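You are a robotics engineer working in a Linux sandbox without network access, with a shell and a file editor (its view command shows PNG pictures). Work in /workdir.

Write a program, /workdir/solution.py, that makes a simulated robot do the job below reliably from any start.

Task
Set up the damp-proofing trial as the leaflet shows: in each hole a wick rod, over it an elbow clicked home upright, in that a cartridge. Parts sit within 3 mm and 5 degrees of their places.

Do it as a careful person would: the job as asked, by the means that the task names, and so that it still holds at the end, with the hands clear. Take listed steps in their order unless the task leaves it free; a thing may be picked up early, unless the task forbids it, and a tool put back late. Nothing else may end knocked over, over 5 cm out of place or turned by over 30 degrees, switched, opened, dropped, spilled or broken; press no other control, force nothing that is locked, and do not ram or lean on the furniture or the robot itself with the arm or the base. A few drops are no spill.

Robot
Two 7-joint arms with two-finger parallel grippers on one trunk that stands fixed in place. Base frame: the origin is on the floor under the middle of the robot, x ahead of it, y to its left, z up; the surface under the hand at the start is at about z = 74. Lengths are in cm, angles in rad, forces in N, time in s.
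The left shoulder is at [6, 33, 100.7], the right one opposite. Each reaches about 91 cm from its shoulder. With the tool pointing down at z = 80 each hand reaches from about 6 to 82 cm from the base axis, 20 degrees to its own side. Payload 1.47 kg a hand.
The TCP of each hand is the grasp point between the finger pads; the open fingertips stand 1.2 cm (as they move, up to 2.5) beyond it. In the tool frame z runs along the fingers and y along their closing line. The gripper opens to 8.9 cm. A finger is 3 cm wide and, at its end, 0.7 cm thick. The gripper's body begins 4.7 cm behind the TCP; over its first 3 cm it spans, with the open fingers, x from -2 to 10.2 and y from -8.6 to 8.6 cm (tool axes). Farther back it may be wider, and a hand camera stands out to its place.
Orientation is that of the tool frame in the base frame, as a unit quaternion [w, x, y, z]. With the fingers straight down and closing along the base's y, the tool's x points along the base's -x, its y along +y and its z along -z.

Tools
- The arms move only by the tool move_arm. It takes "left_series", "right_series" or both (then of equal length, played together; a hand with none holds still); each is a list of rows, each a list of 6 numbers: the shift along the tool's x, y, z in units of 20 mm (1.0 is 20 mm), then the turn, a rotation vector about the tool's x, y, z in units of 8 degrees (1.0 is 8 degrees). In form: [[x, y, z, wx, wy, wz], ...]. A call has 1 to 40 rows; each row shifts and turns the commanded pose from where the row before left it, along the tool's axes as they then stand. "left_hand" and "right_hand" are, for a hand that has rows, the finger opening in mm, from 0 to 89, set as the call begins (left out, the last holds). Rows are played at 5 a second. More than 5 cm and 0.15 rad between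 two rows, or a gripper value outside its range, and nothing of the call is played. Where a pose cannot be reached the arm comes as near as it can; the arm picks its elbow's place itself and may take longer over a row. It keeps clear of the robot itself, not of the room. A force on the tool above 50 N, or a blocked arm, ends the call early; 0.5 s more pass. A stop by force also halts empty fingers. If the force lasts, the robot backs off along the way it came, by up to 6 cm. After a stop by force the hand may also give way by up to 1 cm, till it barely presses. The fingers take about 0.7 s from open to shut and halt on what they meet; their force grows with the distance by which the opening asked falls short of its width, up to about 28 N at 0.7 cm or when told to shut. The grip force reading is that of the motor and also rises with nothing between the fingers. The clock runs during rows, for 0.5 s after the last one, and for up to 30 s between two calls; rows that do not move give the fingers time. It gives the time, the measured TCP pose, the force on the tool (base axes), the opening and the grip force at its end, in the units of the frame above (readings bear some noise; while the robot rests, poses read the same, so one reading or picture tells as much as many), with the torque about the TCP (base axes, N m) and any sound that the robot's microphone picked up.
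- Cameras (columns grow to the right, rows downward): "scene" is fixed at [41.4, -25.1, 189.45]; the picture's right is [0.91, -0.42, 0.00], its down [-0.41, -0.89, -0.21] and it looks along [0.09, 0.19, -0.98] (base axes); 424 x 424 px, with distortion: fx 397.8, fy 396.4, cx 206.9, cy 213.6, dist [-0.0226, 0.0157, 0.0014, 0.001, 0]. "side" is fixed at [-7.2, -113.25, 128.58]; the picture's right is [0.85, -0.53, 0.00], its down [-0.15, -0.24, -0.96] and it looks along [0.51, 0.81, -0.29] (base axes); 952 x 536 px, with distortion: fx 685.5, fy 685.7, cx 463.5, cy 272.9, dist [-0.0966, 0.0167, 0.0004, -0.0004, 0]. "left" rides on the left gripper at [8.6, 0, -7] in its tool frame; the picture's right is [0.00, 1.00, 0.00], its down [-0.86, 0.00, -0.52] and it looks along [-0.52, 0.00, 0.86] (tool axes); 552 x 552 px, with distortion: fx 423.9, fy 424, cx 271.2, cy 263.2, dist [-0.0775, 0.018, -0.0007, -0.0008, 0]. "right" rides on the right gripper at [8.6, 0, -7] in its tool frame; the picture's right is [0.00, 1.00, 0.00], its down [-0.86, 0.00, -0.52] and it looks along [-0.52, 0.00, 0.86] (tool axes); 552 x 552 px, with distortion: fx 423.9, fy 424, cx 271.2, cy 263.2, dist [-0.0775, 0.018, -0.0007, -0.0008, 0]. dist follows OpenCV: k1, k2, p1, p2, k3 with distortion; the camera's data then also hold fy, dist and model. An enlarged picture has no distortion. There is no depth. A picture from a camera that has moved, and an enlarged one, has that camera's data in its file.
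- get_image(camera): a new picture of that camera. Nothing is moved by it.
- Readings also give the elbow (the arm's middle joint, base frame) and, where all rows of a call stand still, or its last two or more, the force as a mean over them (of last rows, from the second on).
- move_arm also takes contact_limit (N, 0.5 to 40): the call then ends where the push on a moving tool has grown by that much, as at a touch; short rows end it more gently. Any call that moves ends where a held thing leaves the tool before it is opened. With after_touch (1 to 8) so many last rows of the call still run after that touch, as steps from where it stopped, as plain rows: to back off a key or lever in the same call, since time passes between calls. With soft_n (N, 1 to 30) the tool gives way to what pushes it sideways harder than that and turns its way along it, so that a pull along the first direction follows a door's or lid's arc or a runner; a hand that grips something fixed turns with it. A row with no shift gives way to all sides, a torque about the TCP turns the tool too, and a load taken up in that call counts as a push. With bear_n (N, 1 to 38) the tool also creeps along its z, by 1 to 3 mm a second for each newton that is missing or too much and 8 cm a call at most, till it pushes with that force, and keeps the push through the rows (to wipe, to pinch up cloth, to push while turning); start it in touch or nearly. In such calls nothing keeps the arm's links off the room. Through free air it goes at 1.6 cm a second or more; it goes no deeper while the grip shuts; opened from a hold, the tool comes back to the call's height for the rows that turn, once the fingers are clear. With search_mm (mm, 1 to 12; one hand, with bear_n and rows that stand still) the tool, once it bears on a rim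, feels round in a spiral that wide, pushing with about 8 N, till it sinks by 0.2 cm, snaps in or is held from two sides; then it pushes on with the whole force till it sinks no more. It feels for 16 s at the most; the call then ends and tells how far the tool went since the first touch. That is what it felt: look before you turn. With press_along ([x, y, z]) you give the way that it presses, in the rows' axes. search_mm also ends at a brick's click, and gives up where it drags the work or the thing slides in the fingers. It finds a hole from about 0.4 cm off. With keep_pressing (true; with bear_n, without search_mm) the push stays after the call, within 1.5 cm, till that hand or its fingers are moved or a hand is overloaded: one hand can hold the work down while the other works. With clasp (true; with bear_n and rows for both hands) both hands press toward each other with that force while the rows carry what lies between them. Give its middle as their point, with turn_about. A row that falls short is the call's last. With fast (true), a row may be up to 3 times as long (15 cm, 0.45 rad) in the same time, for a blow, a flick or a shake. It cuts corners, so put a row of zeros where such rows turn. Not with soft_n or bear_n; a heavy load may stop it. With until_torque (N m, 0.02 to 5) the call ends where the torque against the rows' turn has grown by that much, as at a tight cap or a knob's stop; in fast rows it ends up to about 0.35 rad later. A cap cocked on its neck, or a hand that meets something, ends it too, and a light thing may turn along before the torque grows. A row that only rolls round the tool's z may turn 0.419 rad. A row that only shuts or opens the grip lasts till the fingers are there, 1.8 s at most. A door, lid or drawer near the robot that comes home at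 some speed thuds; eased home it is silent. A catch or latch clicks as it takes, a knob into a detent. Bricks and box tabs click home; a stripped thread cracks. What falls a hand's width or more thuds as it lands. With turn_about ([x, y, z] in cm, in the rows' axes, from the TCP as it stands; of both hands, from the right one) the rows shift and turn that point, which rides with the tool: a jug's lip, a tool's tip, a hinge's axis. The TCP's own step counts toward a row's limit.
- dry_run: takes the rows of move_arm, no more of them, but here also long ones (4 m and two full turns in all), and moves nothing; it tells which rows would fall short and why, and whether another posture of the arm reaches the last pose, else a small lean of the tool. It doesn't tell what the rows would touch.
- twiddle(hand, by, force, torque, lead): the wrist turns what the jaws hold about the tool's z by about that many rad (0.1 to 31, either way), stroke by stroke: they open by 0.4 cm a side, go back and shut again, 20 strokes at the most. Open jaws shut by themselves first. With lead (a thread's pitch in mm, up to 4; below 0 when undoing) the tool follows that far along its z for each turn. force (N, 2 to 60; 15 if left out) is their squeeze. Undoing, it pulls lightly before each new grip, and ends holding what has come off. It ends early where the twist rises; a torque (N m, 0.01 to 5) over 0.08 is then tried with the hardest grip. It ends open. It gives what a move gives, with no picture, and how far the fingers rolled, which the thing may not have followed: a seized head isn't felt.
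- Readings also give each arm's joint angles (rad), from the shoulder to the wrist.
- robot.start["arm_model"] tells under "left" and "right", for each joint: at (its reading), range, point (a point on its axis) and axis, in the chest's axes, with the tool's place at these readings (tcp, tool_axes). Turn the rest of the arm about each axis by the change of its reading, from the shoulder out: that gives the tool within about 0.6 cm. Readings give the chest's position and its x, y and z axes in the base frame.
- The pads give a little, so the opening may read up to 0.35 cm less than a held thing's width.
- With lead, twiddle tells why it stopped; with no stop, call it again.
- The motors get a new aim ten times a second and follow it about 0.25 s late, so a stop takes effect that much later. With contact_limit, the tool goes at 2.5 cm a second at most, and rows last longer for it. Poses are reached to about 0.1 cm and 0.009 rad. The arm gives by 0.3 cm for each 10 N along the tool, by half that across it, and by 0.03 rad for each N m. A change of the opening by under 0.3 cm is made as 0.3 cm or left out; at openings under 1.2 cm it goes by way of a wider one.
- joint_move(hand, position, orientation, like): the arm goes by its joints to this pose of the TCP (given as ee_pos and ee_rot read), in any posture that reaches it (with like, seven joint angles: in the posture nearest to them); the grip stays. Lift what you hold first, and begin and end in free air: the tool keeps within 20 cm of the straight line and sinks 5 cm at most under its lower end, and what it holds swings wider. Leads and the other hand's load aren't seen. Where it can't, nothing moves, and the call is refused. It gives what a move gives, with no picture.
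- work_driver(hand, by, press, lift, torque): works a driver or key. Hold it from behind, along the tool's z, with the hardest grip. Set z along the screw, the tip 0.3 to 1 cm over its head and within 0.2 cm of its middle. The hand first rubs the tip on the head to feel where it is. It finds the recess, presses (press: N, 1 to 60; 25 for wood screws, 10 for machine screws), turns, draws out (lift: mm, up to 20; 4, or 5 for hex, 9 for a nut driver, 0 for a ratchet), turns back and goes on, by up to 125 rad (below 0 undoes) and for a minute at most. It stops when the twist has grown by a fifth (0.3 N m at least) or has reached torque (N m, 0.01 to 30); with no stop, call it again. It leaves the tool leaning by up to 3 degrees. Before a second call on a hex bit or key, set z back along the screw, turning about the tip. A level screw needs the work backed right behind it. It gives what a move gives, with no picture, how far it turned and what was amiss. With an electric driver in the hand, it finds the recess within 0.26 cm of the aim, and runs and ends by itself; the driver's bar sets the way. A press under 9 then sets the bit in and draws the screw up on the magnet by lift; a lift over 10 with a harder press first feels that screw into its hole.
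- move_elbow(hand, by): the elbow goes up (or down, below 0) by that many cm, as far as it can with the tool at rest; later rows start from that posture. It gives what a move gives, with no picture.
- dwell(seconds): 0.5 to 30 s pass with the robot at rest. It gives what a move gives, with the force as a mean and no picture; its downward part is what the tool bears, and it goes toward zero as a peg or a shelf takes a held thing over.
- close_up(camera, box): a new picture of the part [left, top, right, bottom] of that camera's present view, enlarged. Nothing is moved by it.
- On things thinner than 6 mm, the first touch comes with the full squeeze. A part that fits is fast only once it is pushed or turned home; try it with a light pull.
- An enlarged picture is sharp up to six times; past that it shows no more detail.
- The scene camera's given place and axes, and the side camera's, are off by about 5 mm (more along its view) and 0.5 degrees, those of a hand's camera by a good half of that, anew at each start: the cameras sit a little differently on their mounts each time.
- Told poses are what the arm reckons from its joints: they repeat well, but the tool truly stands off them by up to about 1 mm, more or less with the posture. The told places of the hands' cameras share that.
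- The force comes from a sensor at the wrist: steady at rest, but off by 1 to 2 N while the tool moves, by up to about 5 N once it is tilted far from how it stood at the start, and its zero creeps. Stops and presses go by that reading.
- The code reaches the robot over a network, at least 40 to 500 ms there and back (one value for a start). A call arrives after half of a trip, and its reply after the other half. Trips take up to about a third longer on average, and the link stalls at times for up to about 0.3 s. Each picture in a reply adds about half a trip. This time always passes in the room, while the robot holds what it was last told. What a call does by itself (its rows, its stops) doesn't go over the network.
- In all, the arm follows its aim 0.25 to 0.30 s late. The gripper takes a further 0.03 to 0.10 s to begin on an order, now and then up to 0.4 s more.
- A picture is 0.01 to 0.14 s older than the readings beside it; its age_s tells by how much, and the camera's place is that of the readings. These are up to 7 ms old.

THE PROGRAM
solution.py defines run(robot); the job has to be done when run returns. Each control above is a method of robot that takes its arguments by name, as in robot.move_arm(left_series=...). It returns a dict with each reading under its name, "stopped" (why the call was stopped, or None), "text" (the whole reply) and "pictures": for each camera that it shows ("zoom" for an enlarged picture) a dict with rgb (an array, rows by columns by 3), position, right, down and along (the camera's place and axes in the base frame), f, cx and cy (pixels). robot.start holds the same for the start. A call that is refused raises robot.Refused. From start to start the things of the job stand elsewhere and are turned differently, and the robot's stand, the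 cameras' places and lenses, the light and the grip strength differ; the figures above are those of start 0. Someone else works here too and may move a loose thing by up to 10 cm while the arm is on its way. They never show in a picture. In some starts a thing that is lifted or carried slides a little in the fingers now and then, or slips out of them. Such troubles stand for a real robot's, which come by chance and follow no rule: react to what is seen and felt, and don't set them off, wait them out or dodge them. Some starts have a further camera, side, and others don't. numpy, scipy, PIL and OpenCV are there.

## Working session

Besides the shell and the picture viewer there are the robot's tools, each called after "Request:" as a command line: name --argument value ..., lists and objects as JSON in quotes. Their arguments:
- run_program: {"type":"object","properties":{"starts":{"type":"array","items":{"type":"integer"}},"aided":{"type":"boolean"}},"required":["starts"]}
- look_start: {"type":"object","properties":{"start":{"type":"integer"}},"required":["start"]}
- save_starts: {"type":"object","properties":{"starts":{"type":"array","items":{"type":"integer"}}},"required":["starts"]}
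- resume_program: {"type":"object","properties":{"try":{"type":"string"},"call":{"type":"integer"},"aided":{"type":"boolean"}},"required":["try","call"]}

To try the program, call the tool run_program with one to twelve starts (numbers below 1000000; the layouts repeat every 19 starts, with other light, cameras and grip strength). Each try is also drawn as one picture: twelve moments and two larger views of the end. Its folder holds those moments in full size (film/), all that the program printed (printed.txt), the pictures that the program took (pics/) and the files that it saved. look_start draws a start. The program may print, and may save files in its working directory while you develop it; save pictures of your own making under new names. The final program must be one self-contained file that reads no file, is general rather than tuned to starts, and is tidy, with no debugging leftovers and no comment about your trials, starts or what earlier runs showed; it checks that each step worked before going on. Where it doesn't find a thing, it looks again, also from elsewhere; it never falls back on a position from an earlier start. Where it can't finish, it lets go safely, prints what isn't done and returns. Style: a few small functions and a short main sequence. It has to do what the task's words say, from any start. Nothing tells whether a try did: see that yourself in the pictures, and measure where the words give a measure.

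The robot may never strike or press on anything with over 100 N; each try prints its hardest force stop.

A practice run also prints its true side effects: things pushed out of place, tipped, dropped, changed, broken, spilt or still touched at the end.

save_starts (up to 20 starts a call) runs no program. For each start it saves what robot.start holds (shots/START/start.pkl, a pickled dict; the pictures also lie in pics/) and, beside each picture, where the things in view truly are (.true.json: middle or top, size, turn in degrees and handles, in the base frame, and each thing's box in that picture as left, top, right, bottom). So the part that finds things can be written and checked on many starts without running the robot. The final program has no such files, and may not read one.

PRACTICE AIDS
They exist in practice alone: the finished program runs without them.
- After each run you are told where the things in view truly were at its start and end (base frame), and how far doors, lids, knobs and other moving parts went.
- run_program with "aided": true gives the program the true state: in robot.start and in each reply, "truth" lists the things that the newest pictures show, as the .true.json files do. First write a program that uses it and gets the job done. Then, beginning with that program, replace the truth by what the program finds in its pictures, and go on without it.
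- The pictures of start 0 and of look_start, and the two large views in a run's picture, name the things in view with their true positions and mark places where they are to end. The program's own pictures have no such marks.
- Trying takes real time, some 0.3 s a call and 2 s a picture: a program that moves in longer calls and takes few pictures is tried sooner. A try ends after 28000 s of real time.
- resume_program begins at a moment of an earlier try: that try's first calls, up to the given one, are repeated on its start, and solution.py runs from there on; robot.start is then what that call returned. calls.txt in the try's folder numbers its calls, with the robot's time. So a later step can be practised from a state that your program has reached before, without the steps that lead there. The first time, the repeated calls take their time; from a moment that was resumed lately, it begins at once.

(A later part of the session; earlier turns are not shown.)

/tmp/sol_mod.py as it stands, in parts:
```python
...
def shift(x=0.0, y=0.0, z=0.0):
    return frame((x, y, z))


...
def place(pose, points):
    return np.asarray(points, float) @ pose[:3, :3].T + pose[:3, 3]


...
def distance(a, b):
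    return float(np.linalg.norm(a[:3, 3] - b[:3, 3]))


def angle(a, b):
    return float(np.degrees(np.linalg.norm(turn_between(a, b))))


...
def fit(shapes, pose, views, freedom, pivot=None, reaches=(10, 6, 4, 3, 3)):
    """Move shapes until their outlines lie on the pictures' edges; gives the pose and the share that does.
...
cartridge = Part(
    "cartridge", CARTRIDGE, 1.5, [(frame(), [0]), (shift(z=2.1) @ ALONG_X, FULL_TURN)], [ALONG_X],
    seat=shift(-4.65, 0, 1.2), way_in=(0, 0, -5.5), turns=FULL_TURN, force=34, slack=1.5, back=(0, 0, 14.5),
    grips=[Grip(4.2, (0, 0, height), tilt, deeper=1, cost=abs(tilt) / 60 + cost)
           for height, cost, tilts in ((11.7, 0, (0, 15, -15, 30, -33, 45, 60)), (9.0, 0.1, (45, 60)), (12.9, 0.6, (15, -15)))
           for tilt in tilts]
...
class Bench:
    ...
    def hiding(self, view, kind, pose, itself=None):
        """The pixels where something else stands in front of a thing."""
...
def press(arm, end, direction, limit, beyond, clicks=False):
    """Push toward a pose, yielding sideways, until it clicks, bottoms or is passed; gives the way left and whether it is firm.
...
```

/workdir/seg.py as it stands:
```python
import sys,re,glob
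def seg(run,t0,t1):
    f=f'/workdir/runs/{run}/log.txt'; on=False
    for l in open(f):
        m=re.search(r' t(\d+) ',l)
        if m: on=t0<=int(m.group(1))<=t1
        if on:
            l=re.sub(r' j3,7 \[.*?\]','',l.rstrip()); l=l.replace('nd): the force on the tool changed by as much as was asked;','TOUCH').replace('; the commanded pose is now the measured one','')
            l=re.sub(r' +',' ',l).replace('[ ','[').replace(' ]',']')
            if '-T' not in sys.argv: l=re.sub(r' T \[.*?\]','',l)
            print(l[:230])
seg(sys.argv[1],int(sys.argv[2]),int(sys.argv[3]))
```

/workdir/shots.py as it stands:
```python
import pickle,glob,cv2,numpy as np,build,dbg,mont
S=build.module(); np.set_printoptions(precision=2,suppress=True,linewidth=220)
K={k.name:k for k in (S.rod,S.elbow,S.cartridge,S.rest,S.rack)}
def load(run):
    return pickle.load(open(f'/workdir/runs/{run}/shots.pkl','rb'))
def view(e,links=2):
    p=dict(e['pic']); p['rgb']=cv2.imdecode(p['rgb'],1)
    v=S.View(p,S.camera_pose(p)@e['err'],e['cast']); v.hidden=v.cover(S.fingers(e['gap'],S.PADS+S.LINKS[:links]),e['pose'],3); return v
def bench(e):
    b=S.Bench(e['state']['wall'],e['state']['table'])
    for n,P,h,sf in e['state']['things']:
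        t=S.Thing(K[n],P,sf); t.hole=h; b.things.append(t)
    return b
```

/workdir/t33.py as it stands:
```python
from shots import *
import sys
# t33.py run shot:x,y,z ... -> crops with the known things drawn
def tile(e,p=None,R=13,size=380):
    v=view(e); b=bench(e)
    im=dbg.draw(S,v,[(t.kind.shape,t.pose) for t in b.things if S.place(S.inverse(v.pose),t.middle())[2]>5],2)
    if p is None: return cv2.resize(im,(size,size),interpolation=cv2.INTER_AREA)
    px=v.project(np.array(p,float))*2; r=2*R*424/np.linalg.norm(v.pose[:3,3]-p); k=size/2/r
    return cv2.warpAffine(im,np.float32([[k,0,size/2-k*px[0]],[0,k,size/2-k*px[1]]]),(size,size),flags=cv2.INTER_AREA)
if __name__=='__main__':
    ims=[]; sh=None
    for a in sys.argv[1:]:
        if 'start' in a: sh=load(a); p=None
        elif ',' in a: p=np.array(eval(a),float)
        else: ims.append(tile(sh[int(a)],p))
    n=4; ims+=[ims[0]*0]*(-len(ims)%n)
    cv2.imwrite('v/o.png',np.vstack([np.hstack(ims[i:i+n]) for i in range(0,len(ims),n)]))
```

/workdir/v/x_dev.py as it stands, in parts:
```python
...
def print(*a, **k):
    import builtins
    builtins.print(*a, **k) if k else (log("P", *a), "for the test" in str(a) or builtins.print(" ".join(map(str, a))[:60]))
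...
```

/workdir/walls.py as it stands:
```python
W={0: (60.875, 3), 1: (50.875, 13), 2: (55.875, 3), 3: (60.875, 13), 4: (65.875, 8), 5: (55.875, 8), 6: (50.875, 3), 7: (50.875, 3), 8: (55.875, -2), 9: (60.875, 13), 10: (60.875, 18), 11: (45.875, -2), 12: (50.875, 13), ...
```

```bash
cd /workdir && python3 seg.py 027_start45 740 772 | cut -c1-170; echo; python3 seg.py 027_start46 895 936 | cut -c1-170; cat runs/027_*/log.txt | grep "^> inspect" | sed -E 's/[][]/ /g' | awk '{print $4,$5,$6,$7,$8}' > v/insp.txt; python3 -c "
import numpy as np; a=np.loadtxt('v/insp.txt'); print(len(a),a.mean(0).round(3),a.std(0).round(3)); print(np.sort(np.hypot(a[:,3],a[:,4]))[-12:].round(2), np.sort(a[:,2])[-8:], np.sort(np.linalg.norm(a[:,:3],axis=1))[-10:].round(2))"
```

```text
 #423 t744 l 28 [45.86 23.18 100.59] [165.2 -15.1 -0.1] F [1.2 1.1 -1.4] g 4.15
 #424 shot 54 gauge_grip
> grip shift [-0.01 0.03 -0.06] turn [-0.32 0.06 -0.08] est [46.15 23.09 94.98]
 #425 t747 l 1 [45.85 23.18 100.54] [165.2 -15.1 -0.1] F [1.3 1.2 -1.6] g 4.15
 #426 t750 l 14 [45.98 23.14 97.04] [165.3 -15.4 -0.1] F [3.7 1.2 -1.6] g 4.15 TOUCH
 #427 t751 l 3 [46.06 23.11 97.07] [165.3 -15. -0.2] F [1.2 0.9 7.6] g 4.15
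 #428 t752 l 3 [46.16 23.07 97.04] [165.3 -15.2 -0.2] F [-0.1 0.9 13.4] g 4.15
 #429 t754 l 3 [46.31 23. 96.98] [165.3 -15.7 -0.2] F [0.9 1.2 18.8] g 4.15
 #430 t755 l 3 [46.37 23.03 96.43] [165.2 -15.5 -0.2] F [2.3 0.5 18.1] g 4.15
 #431 t756 l 3 [46.4 22.95 95.96] [165.2 -15.2 -0.5] F [2.6 0.1 18.2] g 4.15
 #432 t758 l 3 [46.4 22.96 95.47] [165.2 -15. -0.4] F [0.7 0.3 19.3] g 4.15
 #433 t759 l 2 [46.38 22.92 95.47] [165.2 -15.1 -0.6] F [0.7 1.4 22.6] g 4.15
 #434 t760 l 2 [46.38 22.92 95.46] [165.2 -15.3 -0.6] F [-1.8 2.1 27.3] g 4.15
 #435 t761 l 2 [46.39 22.92 95.45] [165.2 -15.1 -0.5] F [-2.8 3.3 31.6] g 4.15
 #436 t762 l 2 [46.4 22.91 95.3] [165.3 -15.3 -0.3] F [-0.8 1.9 33.2] g 4.15
 #437 t763 l 2 [45.9 23.13 95.14] [165.2 -15.1 -0.1] F [3.8 0.1 -4.5] g 4.15
> press left 0.23 True
 #438 t765 l 3 [45.9 23.13 95.14] [165.2 -15.1 -0.1] F [1.3 0.9 0.] g 6.19
 #439 t766 l 2 [44.89 23.46 98.98] [165.2 -15. 0.] F [0.8 0.9 -0.1] g 6.19
 #440 shot 55 inspect
> inspect off [-0.02 -0.04 0.18] [0.12 0.25 -0.] est [46.11 23.09 89.65]
 #442 t770 l 7 [44.89 23.41 104.94] [165.3 -15. 0.2] F [1.3 0.9 0.] g 6.19

 #536 t895 r 26 [51.89 -22.99 97.36] [119.8 60.1 -0.] F [1.5 1.4 -4.] g 4.12
 #537 shot 73 gauge_grip
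> grip shift [0.16 0.01 -0.09] turn [-0.05 -3.11 0.03] SLID est [51.42 -22.18 94.88]
 #538 t898 r 1 [51.72 -22.77 97.52] [119.8 57. -0.4] F [1.3 1.4 -3.8] g 4.12
 #539 t901 r 14 [51.65 -22.66 93.68] [120. 57.6 -0.3] F [2.2 3.2 -2.4] g 4.12 TOUCH
 #540 t902 r 3 [51.63 -22.6 93.67] [119.8 57.1 -0.2] F [-1.8 3. 8.8] g 4.12
 #541 t903 r 3 [51.63 -22.63 93.6] [119.7 57.2 -0.3] F [-2.5 2.6 17.2] g 4.12
 #542 t904 r 3 [51.61 -22.6 93.1] [119.7 57. -0.5] F [-1.3 2.5 17.1] g 4.12
 #543 t906 r 3 [51.56 -22.56 92.56] [119.6 56.7 -0.6] F [0.2 1.6 16.1] g 4.12
 #544 t907 r 2 [51.58 -22.55 92.17] [119.8 56.6 -0.3] F [1.4 2.4 15.2] g 4.12
 #545 t908 r 2 [51.59 -22.55 92.06] [119.8 56.7 -0.4] F [0.9 1.3 19.1] g 4.12
 #546 t909 r 2 [51.61 -22.59 91.93] [119.8 56.9 -0.3] F [0. 0.9 22.9] g 4.12
 #547 t910 r 2 [51.63 -22.61 91.73] [119.8 57.1 -0.4] F [-0.8 0.7 25.2] g 4.12
 #548 t911 r 1 [51.66 -22.62 91.74] [119.8 57.2 -0.3] F [0.5 3.9 -1.6] g 4.12
> press left -0.31 False
 #549 t912 r 3 [51.68 -22.73 91.72] [119.9 56.8 0.1] F [1.5 1.4 -2.3] g 6.16
 #550 t917 r 5 [51.66 -22.75 101.71] [119.9 56.8 0.1] F [1.3 1.2 -2.2] g 6.16
 #551 t918 r 1 [51.9 -23.26 101.77] [119.9 60.1 -0.4] F [1.8 1.3 -2.] g 6.16
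 #552 t919 r 1 [51.89 -23.01 101.64] [120. 59.7 0.] F [1.5 1.6 -2.] g 6.16
 #553 t920 r 3 [51.92 -23.04 101.61] [119.9 60. 0.3] F [1.6 1.6 -2.1] g 0.0
 #554 t922 r 7 [51.92 -23.07 99.3] [120. 60. 0.3] F [1.3 1.5 0.7] g 0.0
 #555 t923 r 2 [51.94 -23.07 99.28] [119.9 60.1 0.1] F [0.8 1.6 6.4] g 0.0
 #556 t924 r 1 [51.95 -23.06 99.29] [120. 60.1 0.3] F [1.3 1.4 0.7] g 0.0
> press left 0.06 True
 #557 t925 r 2 [51.87 -23.05 101.62] [119.9 60. 0.3] F [1.5 1.5 -2.3] g 0.0
 #558 t927 r 3 [51.87 -23.05 101.64] [119.9 60. 0.3] F [1.2 1.5 -2.5] g 6.2
> push True
 #559 t929 r 5 [53.51 -25.94 93.87] [119.9 60. 0.3] F [1.6 1.6 -1.8] g 6.2
 #560 shot 74 inspect
> inspect off [0. 0. 0.] [0. 0. 0.] est [51.27 -22.04 89.52]
 #562 t932 r 12 [53.55 -25.88 108.92] [119.9 60. 0.3] F [1.7 1.4 -2.] g 6.2
 #563 t936 r J [23.96 -49.93 112.] [-89.8 -0.2 0.] F [0.5 0.1 -0.7] g 6.2
END t936 real 881 cpu 86
61 [ 0.022  0.02   0.009 -0.078  0.341] [0.058 0.054 0.05  0.502 0.575]
[1.13 1.16 1.17 1.18 1.18 1.2  1.28 1.31 1.42 1.44 1.59 2.25] [0.05 0.06 0.06 0.06 0.07 0.11 0.12 0.18] [0.13 0.13 0.13 0.13 0.13 0.14 0.16 0.19 0.19 0.25]
```

```bash
cd /workdir && cat > t46.py <<'E'
from shots import *
import walls,sys
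from scipy.spatial.transform import Rotation
def cases():
    for f in sorted(glob.glob('runs/02[1-6]_start*/shots.pkl'))+sorted(glob.glob('runs/019_start*/shots.pkl')):
        run=f.split('/')[1]; fx,cy=walls.W[int(run.split('start')[1])%19]
        try: sh=load(run)
        except Exception: continue
        for i,e in enumerate(sh):
            if e['why']!='inspect' or not e['truth'] or not e.get('state'): continue
            tg=e['move']['target']; c=S.place(tg,S.cartridge.middle)
            T=[t for t in e['truth'] if t['name']=='fluid cartridge' and np.linalg.norm(t['centre']-c)<1.5]
            if not T: continue
            h=round((c[1]-cy)/10); yield run,i,e,tg,np.array(T[0]['centre'])-(fx-4.62,cy+10*h,89.46),T[0]['tilt']
if __name__=='__main__':
    R=[]
    for run,i,e,tg,off,tilt in cases():
        b=bench(e); v=view(e); me=min(b.things,key=lambda t:S.distance(t.pose,tg)+(t.kind is not S.cartridge)*9); nozzle=tg@S.shift(z=2)
        views=[(v,b.hiding(v,S.cartridge,tg,me))]
        g=[S.fit([S.CARTRIDGE],nozzle@l@S.shift(z=-2),views,(0.12,0.12,0.12,3,3,0.01),nozzle,(7,5,3,3)) for l in S.LEANS]
        p,s=max(g,key=lambda x:x[1]); d=S.place(p,S.cartridge.middle)-S.place(tg,S.cartridge.middle); lean=p[:3,2]*6
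        R.append(np.r_[off,d,lean[:2],s,tilt,S.angle(p,tg),np.degrees(np.arccos(-e['pose'][2,2]))])
    R=np.array(R); np.save('v/insp.npy',R); ok=R[:,8]>0.5
    print(len(R),'unclear',R[~ok][:,[8,11]].round(2).tolist()); R=R[ok]
    print('true',R[:,:3].mean(0),R[:,:3].std(0)); print('d-true',(R[:,3:6]-R[:,:3]).mean(0),(R[:,3:6]-R[:,:3]).std(0)); print('lean-true',(R[:,6:8]-R[:,:2]).mean(0),(R[:,6:8]-R[:,:2]).std(0))
    for r in R[np.argsort(-np.linalg.norm(R[:,:3],axis=1))[:14]]: print(r)
E
sed -i 's/precision=2/precision=3/' t46.py; python3 t46.py
```

```text
123 unclear [[0.48, 59.75]]
true [ 0.05 -0.01  0.04] [0.07 0.05 0.05]
d-true [-0.03  0.04 -0.02] [0.09 0.09 0.06]
lean-true [-0.04  0.02] [0.04 0.05]
[ 0.04  0.    0.44 -0.02  0.06  0.43  0.01  0.12  0.76  1.    1.16  0.32]
[ 0.34  0.    0.14  0.14 -0.09  0.11  0.26 -0.05  0.67  3.    2.54  0.11]
[ 0.24  0.    0.14  0.13 -0.1   0.11  0.23 -0.04  0.66  2.    2.2   0.32]
[ 0.14  0.    0.14 -0.01 -0.07  0.07  0.1  -0.02  0.66  1.    0.93  0.11]
[ 0.14  0.    0.14 -0.04 -0.02  0.13  0.08  0.    0.64  1.    0.81  0.16]
[ 0.14 -0.1   0.04  0.04  0.01 -0.03  0.06 -0.05  0.91  1.    0.67  0.11]
[ 0.14 -0.1   0.04  0.01 -0.   -0.11  0.09 -0.05  0.95  1.    0.87 15.23]
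[ 0.14  0.1   0.04 -0.06  0.05 -0.04  0.1   0.09  0.93  1.    1.22 15.19]
[ 0.14 -0.1   0.04  0.14  0.01 -0.06  0.08  0.02  0.91  1.    0.79 14.91]
[ 0.14  0.1   0.04  0.03  0.07  0.08  0.09  0.06  0.94  1.    0.99 15.  ]
[ 0.14 -0.1   0.04  0.04 -0.04  0.08  0.11 -0.06  0.83  1.    1.13  0.11]
[0.14 0.   0.04 0.04 0.21 0.04 0.06 0.08 0.74 1.   0.85 0.16]
[ 0.14  0.    0.04 -0.   -0.02 -0.07  0.1   0.02  0.79  1.    0.98 14.95]
[0.14 0.   0.04 0.13 0.01 0.11 0.05 0.02 0.72 1.   0.5  0.32]/workdir/t46.py:22: RuntimeWarning: invalid value encountered in arccos
  R.append(np.r_[off,d,lean[:2],s,tilt,S.angle(p,tg),np.degrees(np.arccos(-e['pose'][2,2]))])
```

```bash
cd /workdir && for f in runs/02[0-7]_start*/log.txt; do grep -E "^(== |> inspect|> regrip|> push)" $f | sed -E 's/ +/ /g; s/ axis.*tilt/ tilt/; s/ ft .*//; s/est-true \[[^]]*\]//; s/est \[[^]]*\]//' | awk -v f=$f '/^==/{if(n>1)print f, s; s=""; n=0; next} /inspect/{n++} {s=s" "$0} END{if(n>1)print f,s}'; done | sed 's/runs.//; s/.log.txt//; s/> inspect off//g' | cut -c1-260
```

```text
021_start0   [-0.04 0.02 0.01] [ 0.83 -1.59 0.01]  tilt 1 > regrip True  [ 0.03 0.12 -0.03] [ 0.03 -0.71 -0. ]  tilt 0
027_start40  > push True  [-0.2 -0.15 0.04] [ 1.68 -1.49 0. ]  > regrip True  [0.02 0.06 0.03] [-0.28 0.5 0.01] 
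```

```bash
cd /workdir && python3 t33.py 027_start46 51.3,-22,89 74 72 >/dev/null 2>&1; python3 - <<'E'
from shots import *
sh=load('027_start46'); a=[cv2.cvtColor(cv2.imdecode(sh[i]['pic']['rgb'],1),cv2.COLOR_RGB2BGR) for i in (74,[i for i,e in enumerate(sh) if e['why']=='inspect'][-2])]
cv2.imwrite('v/o.png',np.hstack(a))
E
```

```text
(no output)
```

View /workdir/v/o.png

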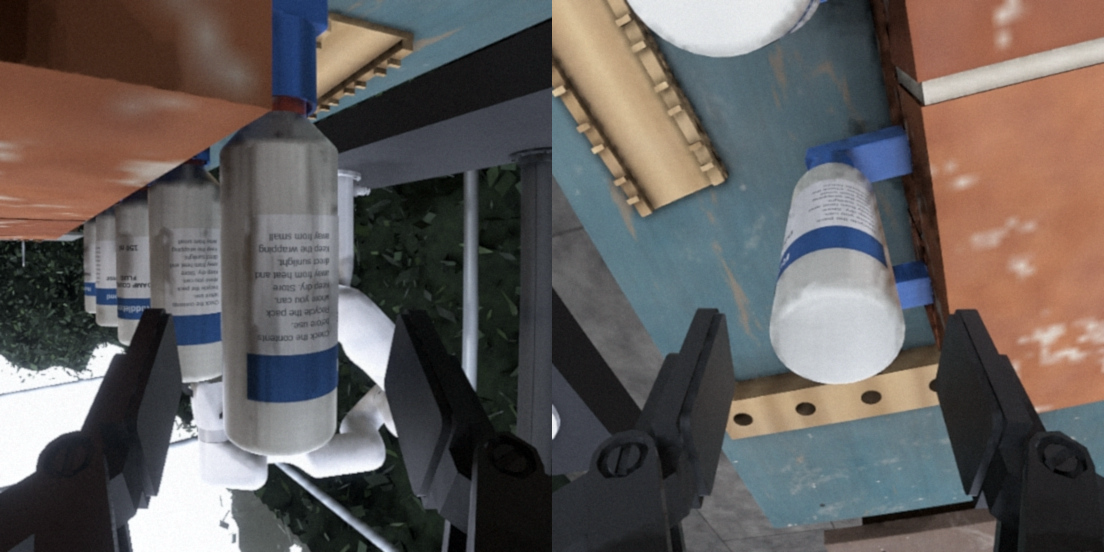

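```bash
cd /workdir && for f in runs/02[5-7]_start*/log.txt; do awk '/^==/{k=($0~/cartridge/ && $0~/-> [0-4] /)?"c":(($0~/elbow/ && $0~/-> [0-4] /)?"e":(($0~/rod/ && $0~/-> [0-4] /)?"r":"")); n=0} /^> press left/{n++; if(k!="") print k,n,$4,$5,$6}' $f; done > v/press.txt; python3 - <<'E'
import collections,numpy as np
d=collections.defaultdict(list)
for l in open('/workdir/v/press.txt'):
    p=l.split(); d[(p[0],p[1],' '.join(p[3:]))].append(float(p[2]))
for k in sorted(d): a=np.array(d[k]); print(k,len(a),np.percentile(a,[0,5,25,50,75,95,100]).round(2))
E
```

```text
('c', '1', 'False') 3 [-0.31 -0.15  0.46  1.24  1.97  2.55  2.7 ]
('c', '1', 'True') 121 [-0.15 -0.09 -0.02  0.02  0.06  0.13  0.33]
('c', '2', 'True') 2 [0.06 0.07 0.09 0.12 0.15 0.17 0.18]
('c', '3', 'True') 1 [0.09 0.09 0.09 0.09 0.09 0.09 0.09]
('e', '1', 'False') 15 [-0.05 -0.03  0.04  0.07  0.08  0.74  2.23]
('e', '1', 'True') 6 [-0.05 -0.04  0.02  0.06  0.09  0.12  0.13]
('e', '1', 'True snap') 111 [-0.22 -0.15 -0.11 -0.08 -0.04  0.    0.05]
('e', '2', 'True snap') 14 [-0.1  -0.1  -0.05 -0.02  0.03  0.05  0.09]
('r', '1', 'False') 128 [-0.12 -0.09 -0.04 -0.    0.05  2.44  2.75]
('r', '1', 'True') 2 [0.18 0.18 0.18 0.18 0.19 0.19 0.19]
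('r', '2', 'False') 12 [-0.1  -0.09 -0.06 -0.02  0.04  0.06  0.06]
('r', '2', 'True') 118 [-0.19 -0.12 -0.05  0.02  0.08  0.19  0.21]
('r', '3', 'True') 12 [-0.06 -0.05 -0.03  0.03  0.11  0.18  0.19]
```

```bash
cd /workdir && for s in 38 40 41 45; do echo "--- $s"; grep -B8 -A12 "^! feed" runs/027_start$s/log.txt | grep -v "^  #\|^! deliver\|^P " | sed -E 's/ real [0-9]+//; s/ +/ /g' | cut -c1-150; done; grep -B7 -A12 "REFUSED" runs/027_start42/log.txt | sed -E 's/ +/ /g; s/ F \[.*j3,7/ j/' | cut -c1-170
```

```text
--- 38
> pick est [45.09 25. 76.5 ]
> grip shift [0.26 0.04 0.52] turn [-0. -7.28 0.08] SLID est [ 52.19 -16.9 81.79]
! feed: the elbow has slid too far in the fingers
> set_down
> grip shift [0.25 0.08 0.53] turn [-0.04 -7.27 0.13] est [ 48.92 -16.86 79.01]
--- 40
> grip shift [0.11 0.01 0.32] turn [-0.01 -4.94 -0.1 ] SLID est [ 47.24 -16.99 81.94]
! feed: the elbow has slid too far in the fingers
> set_down
> grip shift [0.1 0.01 0.34] turn [-0.05 -5.02 -0.13] est [ 43.89 -16.98 78.98]
> press left 0.03 True 
--- 41
> grip shift [0.12 0. 0.15] turn [ 0.17 -3.09 -0.03] SLID est [52.23 22.96 82.19]
! feed: the elbow has slid too far in the fingers
> set_down
> grip shift [ 0.1 -0.03 0.14] turn [ 0.19 -2.96 -0.14] est [48.89 25.01 79.04]
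--- 45
> grip shift [0.09 0. 0.26] turn [-0.2 -4.41 0.1 ] SLID est [42.24 3.11 82.04]
! feed: the elbow has slid too far in the fingers
> set_down
> grip shift [0.06 0.01 0.27] turn [-0.1 -4.43 0.1 ] est [ 38.96 -16.94 78.85]
 #192 t343 l 1 [63.19 7.99 82.5 ] [-0.1 3.6 0. ] j [-0.17 -2.78] 
> press left 0.06 True 
 #193 t344 l 3 [63.15 8.03 82.54] [-0.1 4. -0.3] j [-0.17 -2.79] 
> regrip True
 #195 t348 l 12 [63.12 7.99 96.89] [-0.1 3.8 -0.1] j [-0.2 -2.77] 
 #196 t350 l J [ 23.93 49.95 111.93] [90. 0.1 -0.2] j [-0.25 -2.08] 
== t350 real 333 right wick rod at [46.47 18.07 76. ] -> 1 grip 6 [ 1.6 12. 0. ] [-0. 11.9 -0. ] open 3.2 3.2
 #197 joint_move REFUSED it found no way there; nothing moved
! take: it found no way there; nothing moved
P Setback: it found no way there; nothing moved
> stock [('wick rod', 5), ('elbow', 5), ('cartridge', 5)]
== t350 real 333 right wick rod at [46.38 22.6 76. ] -> 1 grip 6 [ 1.6 12. -0. ] [ 0.1 12. -0. ] open 3.2 3.2
 #198 t354 r J [43.68 22.46 95.89] [ 1.3 11.9 -0.1] j [-0.19 -2.13] 
 #199 t356 r 3 [43.57 22.52 95.92] [ 1.7 11.9 -0.1] j [-0.18 -2.14] 
 #200 shot 25 check_pick
> pick est [46.38 22.6 76. ]
 #202 t359 r 10 [43.58 22.57 84.6 ] [ 1.7 11.9 -0.1] j [-0.19 -2.11] 
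 #203 shot 26 check_pick
> pick est [46.3 22.65 76. ]
 #204 t360 r 1 [43.73 22.58 83.62] [ 1.7 11.9 -0.1] j [-0.19 -2.11] 
```

```bash
cd /workdir && grep -c " J " runs/02[1-7]_start*/log.txt | awk -F: '{s+=$2} END{print s" joint moves"}'; grep "REFUSED" runs/01[6-9]_start*/log.txt runs/02*_start*/log.txt | cut -c1-170; grep -h "^P " runs/02[5-7]_start*/log.txt | sed -E 's/row [0-9]+/row N/; s/(left|right) hand/H/' | cut -c1-90 | sort | uniq -c | sort -rn; grep -n "" runs/027_start42/calls.txt | sed -n 196,199p | cut -c1-400
```

```text
3485 joint moves
runs/019_start14/log.txt:  #76 joint_move REFUSED it found no way there; nothing moved
runs/019_start15/log.txt:  #115 joint_move REFUSED it found no way there; nothing moved
runs/021_start13/log.txt:  #381 joint_move REFUSED it found no way there; nothing moved
runs/021_start13/log.txt:  #382 joint_move REFUSED it found no way there; nothing moved
runs/021_start13/log.txt:  #407 joint_move REFUSED it found no way there; nothing moved
runs/021_start13/log.txt:  #408 joint_move REFUSED it found no way there; nothing moved
runs/021_start13/log.txt:  #494 joint_move REFUSED it found no way there; nothing moved
runs/021_start13/log.txt:  #495 joint_move REFUSED it found no way there; nothing moved
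runs/021_start13/log.txt:  #496 joint_move REFUSED it found no way there; nothing moved
runs/021_start3/log.txt:  #145 joint_move REFUSED it found no way there; nothing moved
runs/021_start3/log.txt:  #1562 joint_move REFUSED it found no way there; nothing moved
runs/021_start3/log.txt:  #1563 joint_move REFUSED it found no way there; nothing moved
runs/021_start3/log.txt:  #1585 joint_move REFUSED it found no way there; nothing moved
runs/021_start3/log.txt:  #1586 joint_move REFUSED it found no way there; nothing moved
runs/021_start3/log.txt:  #1623 joint_move REFUSED it found no way there; nothing moved
runs/021_start3/log.txt:  #1624 joint_move REFUSED it found no way there; nothing moved
runs/021_start3/log.txt:  #1646 joint_move REFUSED it found no way there; nothing moved
runs/021_start3/log.txt:  #1647 joint_move REFUSED it found no way there; nothing moved
runs/021_start3/log.txt:  #1669 joint_move REFUSED it found no way there; nothing moved
runs/021_start3/log.txt:  #1670 joint_move REFUSED it found no way there; nothing moved
runs/021_start3/log.txt:  #1692 joint_move REFUSED it found no way there; nothing moved
runs/021_start3/log.txt:  #1693 joint_move REFUSED it found no way there; nothing moved
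runs/021_start3/log.txt:  #1715 joint_move REFUSED it found no way there; nothing moved
runs/021_start3/log.txt:  #1716 joint_move REFUSED it found no way there; nothing moved
runs/021_start3/log.txt:  #1738 joint_move REFUSED it found no way there; nothing moved
runs/021_start3/log.txt:  #1739 joint_move REFUSED it found no way there; nothing moved
runs/021_start3/log.txt:  #1782 joint_move REFUSED it found no way there; nothing moved
runs/021_start3/log.txt:  #1783 joint_move REFUSED it found no way there; nothing moved
runs/021_start3/log.txt:  #1805 joint_move REFUSED it found no way there; nothing moved
runs/021_start3/log.txt:  #1806 joint_move REFUSED it found no way there; nothing moved
runs/021_start3/log.txt:  #1828 joint_move REFUSED it found no way there; nothing moved
runs/021_start3/log.txt:  #1829 joint_move REFUSED it found no way there; nothing moved
runs/021_start3/log.txt:  #1851 joint_move REFUSED it found no way there; nothing moved
runs/021_start3/log.txt:  #1852 joint_move REFUSED it found no way there; nothing moved
runs/021_start3/log.txt:  #1874 joint_move REFUSED it found no way there; nothing moved
runs/021_start3/log.txt:  #1875 joint_move REFUSED it found no way there; nothing moved
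runs/021_start3/log.txt:  #1912 joint_move REFUSED it found no way there; nothing moved
runs/021_start3/log.txt:  #1913 joint_move REFUSED it found no way there; nothing moved
runs/021_start3/log.txt:  #1953 joint_move REFUSED it found no way there; nothing moved
runs/021_start3/log.txt:  #1954 joint_move REFUSED it found no way there; nothing moved
runs/021_start3/log.txt:  #1976 joint_move REFUSED it found no way there; nothing moved
runs/021_start3/log.txt:  #1977 joint_move REFUSED it found no way there; nothing moved
runs/021_start3/log.txt:  #1999 joint_move REFUSED it found no way there; nothing moved
runs/021_start3/log.txt:  #2000 joint_move REFUSED it found no way there; nothing moved
runs/021_start3/log.txt:  #2040 joint_move REFUSED it found no way there; nothing moved
runs/021_start3/log.txt:  #2041 joint_move REFUSED it found no way there; nothing moved
runs/021_start3/log.txt:  #2063 joint_move REFUSED it found no way there; nothing moved
runs/021_start3/log.txt:  #2064 joint_move REFUSED it found no way there; nothing moved
runs/021_start3/log.txt:  #2086 joint_move REFUSED it found no way there; nothing moved
runs/021_start3/log.txt:  #2087 joint_move REFUSED it found no way there; nothing moved
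runs/021_start3/log.txt:  #2109 joint_move REFUSED it found no way there; nothing moved
runs/021_start3/log.txt:  #2110 joint_move REFUSED it found no way there; nothing moved
runs/021_start6/log.txt:  #458 joint_move REFUSED it found no way there; nothing moved
runs/021_start6/log.txt:  #470 joint_move REFUSED it found no way there; nothing moved
runs/021_start6/log.txt:  #480 joint_move REFUSED it found no way there; nothing moved
runs/021_start6/log.txt:  #490 joint_move REFUSED it found no way there; nothing moved
runs/021_start6/log.txt:  #500 joint_move REFUSED it found no way there; nothing moved
runs/021_start6/log.txt:  #510 joint_move REFUSED it found no way there; nothing moved
runs/021_start6/log.txt:  #520 joint_move REFUSED it found no way there; nothing moved
runs/021_start6/log.txt:  #530 joint_move REFUSED it found no way there; nothing moved
runs/021_start6/log.txt:  #540 joint_move REFUSED it found no way there; nothing moved
runs/021_start6/log.txt:  #550 joint_move REFUSED it found no way there; nothing moved
runs/021_start6/log.txt:  #560 joint_move REFUSED it found no way there; nothing moved
runs/021_start6/log.txt:  #570 joint_move REFUSED it found no way there; nothing moved
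runs/021_start6/log.txt:  #580 joint_move REFUSED it found no way there; nothing moved
runs/021_start6/log.txt:  #590 joint_move REFUSED it found no way there; nothing moved
runs/021_start6/log.txt:  #600 joint_move REFUSED it found no way there; nothing moved
runs/021_start6/log.txt:  #610 joint_move REFUSED it found no way there; nothing moved
runs/021_start8/log.txt:  #564 joint_move REFUSED it found no way there; nothing moved
runs/021_start8/log.txt:  #565 joint_move REFUSED it found no way there; nothing moved
runs/025_start2/log.txt:  #99 joint_move REFUSED it found no way there; nothing moved
runs/025_start2/log.txt:  #101 joint_move REFUSED it found no way there; nothing moved
runs/025_start2/log.txt:  #103 joint_move REFUSED it found no way there; nothing moved
runs/025_start2/log.txt:  #105 joint_move REFUSED it found no way there; nothing moved
runs/025_start2/log.txt:  #107 joint_move REFUSED it found no way there; nothing moved
runs/027_start42/log.txt:  #197 joint_move REFUSED it found no way there; nothing moved
     87 P Setback: dropped for the test
     12 P Setback: stopped in row N (H): the held thing left the tool; the commanded pose is now t
      6 P Setback: the elbow has slid too far in the fingers
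      5 P Setback: the elbow is not where it was
      4 P SKIP elbow 0 no elbow can be taken
      2 P Setback: stopped (H): the held thing left the tool; the commanded pose is now the measur
      2 P Setback: out of reach
      2 P Setback: it found no way there; nothing moved
      2 P Setback: a part has gone from its place
      2 P SKIP cartridge 0 no cartridge can be taken
      1 P Setback: the elbow has left the fingers
      1 P Setback: the cartridge is not where it was
      1 P Setback: no room at the wick rod
      1 P Setback: no room at the elbow
      1 P Setback: no room at the cartridge
      1 P SKIP elbow 1 no elbow can be taken
196:196 349.9 s joint_move
197:197 353.5 s joint_move
198:198 356.1 s move_arm
199:199 356.2 s get_image
```

```bash
cd /workdir && f(){ grep -B$3 -A$4 -m1 "$2" runs/$1/log.txt | sed -E 's/ +/ /g; s/ F \[.*j3,7/ j/; s/ real [0-9]+//' | cut -c1-150; echo; }; f 025_start2 "#99 joint_move" 4 10; f 019_start14 REFUSED 3 4; f 019_start15 REFUSED 3 4;  f 021_start6 REFUSED 4 3; f 021_start13 REFUSED 3 4; f 026_start7 "P Setback: out of reach" 8 3
```

```text
 #93 t182 r 5 [42.85 -8.19 79.71] [-179.9 -29.9 0. ] j [-0.18 1.93] 
 #95 t192 r 40 [ 71.17 -44.04 90.09] [59.9 60. -0.2] j [-2.15 1.4 ] 
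 #96 t193 r 2 [ 71.14 -44.02 86.14] [59.9 60. -0.2] j [-2.17 1.35] 
 #98 t197 r 17 [ 59.68 -44.02 104.11] [59.9 59.9 -0.1] j [-1.81 1.39] 
 #99 joint_move REFUSED it found no way there; nothing moved
! carry: it found no way there; nothing moved
! deliver: it found no way there; nothing moved
P Setback: it found no way there; nothing moved
> set_down
 #100 t199 r 5 [ 59.7 -44.01 106.65] [59.9 59.9 -0.1] j [-1.79 1.42] 
 #101 joint_move REFUSED it found no way there; nothing moved
! carry: it found no way there; nothing moved
! deliver: it found no way there; nothing moved
! set_down: it found no way there; nothing moved
> set_down

 #72 t160 r 3 [ 73.47 -40.11 86.77] [-179.9 -15.6 0.2] j [-0.5 -0.4] 
 #74 t163 r 9 [ 73.48 -40.21 96.68] [-179.9 -15.6 0.2] j [-0.57 -0.34] 
 #75 t165 r J [ 23.97 -50. 111.95] [-90. -0. 0.] j [-0.25 -2.08] 
 #76 joint_move REFUSED it found no way there; nothing moved
 #77 t168 l J [48.04 -2.09 95.93] [-0.1 15.1 0. ] j [-0.2 -2.28] 
 #78 t169 l 3 [47.97 -2.14 95.95] [-0.1 15.1 -0.1] j [-0.2 -2.28] 
 #80 t172 l 9 [48.01 -2.11 86.95] [-0.2 15.1 0. ] j [-0.19 -2.23] 
 #81 shot 9 gauge_wall

> regrip True
 #113 t228 l 12 [48.28 23.01 96.86] [-0. 3.9 -0.1] j [-0.48 -2.81] 
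 #114 t230 l J [ 23.96 49.97 112.02] [90. 0.1 -0.4] j [-0.25 -2.08] 
 #115 joint_move REFUSED it found no way there; nothing moved
 #116 t233 r J [42.85 2.9 96.72] [-0.3 14.9 -0.2] j [-0.11 -2.15] 
 #117 t236 r 3 [42.84 2.89 96.71] [ 0.2 15.1 -0.1] j [-0.11 -2.16] 
 #119 t238 r 9 [42.82 2.92 86.96] [ 0.2 15.1 -0.1] j [-0.23 -2.11] 
 #120 shot 17 gauge_wall

> locate elbow 3 shot 71 known propped False est-true [ 0.07 0.06 -0.12] axis [-0.17 -0.99 -0. ] true [29.0, 29.8, 75.4] yaw 170.0 tilt 90 ft [73.8, 7
> stock [('wick rod', 5), ('elbow', 5), ('cartridge', 5)]
 #457 t822 l J [ 23.98 50. 112.03] [89.9 -0. 0.2] j [-0.25 -2.08] 
== t822 right elbow at [29.02 29.88 75.28] -> [36.62 -5.03 75.17] grip 14 [170.4 -42. -0. ] [-90.2 45. -0. ] open 4.7 4.7
 #458 joint_move REFUSED it found no way there; nothing moved
! take: it found no way there; nothing moved
P Setback: it found no way there; nothing moved
> stock [('wick rod', 5), ('elbow', 5), ('cartridge', 5)]

 #378 t666 l J [ 18.92 50.76 104.1 ] [-120. -14.9 0.1] j [-0.25 0.52] 
 #379 t667 l 3 [ 18.92 50.77 104.1 ] [-120.1 -14.9 0.1] j [-0.25 0.52] 
 #380 shot 72 look_at
 #381 joint_move REFUSED it found no way there; nothing moved
 #382 joint_move REFUSED it found no way there; nothing moved
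> locate cartridge 1 shot 73 patch [16.8 47.44 77. ] None
 #383 t672 l J [ 31.54 54. 104.14] [ 90. -15. -0.1] j [-0.29 -2.32] 
 #384 t673 l 3 [ 31.57 53.93 104.09] [ 90. -15. -0.1] j [-0.29 -2.32] 

 #393 t768 l 11 [46.41 36.39 83.72] [ 7.7 4.1 -0. ] j [-0.3 -3.07] 
 #394 shot 63 check_pick
> pick est-true [0.06 0.02 0.01] axis [ 0.99 0.13 -0. ] true [46.6, 36.3, 76.5] yaw -83.0 tilt 90 ft [74.0, 79.1]
 #395 t771 l 1 [46.33 36.28 82.76] [ 7.7 4.1 -0.2] j [-0.29 -3.08] 
 #396 t772 l 6 [46.36 36.29 82.78] [ 7.7 4.2 -0.1] j [-0.29 -3.08] left hand out of reach, approached as far as the arm can: row 1 (row 1: joint 7 at 
 #397 t773 l 3 [46.36 36.3 82.78] [ 7.7 4.2 -0.1] j [-0.29 -3.08] 
 #398 t774 l 1 [46.31 36.28 83.73] [ 7.7 4.1 -0. ] j [-0.29 -3.07] 
! take: out of reach
P Setback: out of reach
> stock [('wick rod', 5), ('elbow', 5), ('cartridge', 5)]
== t774 left elbow at [30.55 44.43 76.55] -> 3 grip 0 [-25.6 4. -0. ] [0.1 3.9 0.1] open 4.35 4.35
 #400 t778 l 11 [46.3 36.31 96.83] [ 7.7 4.1 -0. ] j [-0.35 -2.99] 
```

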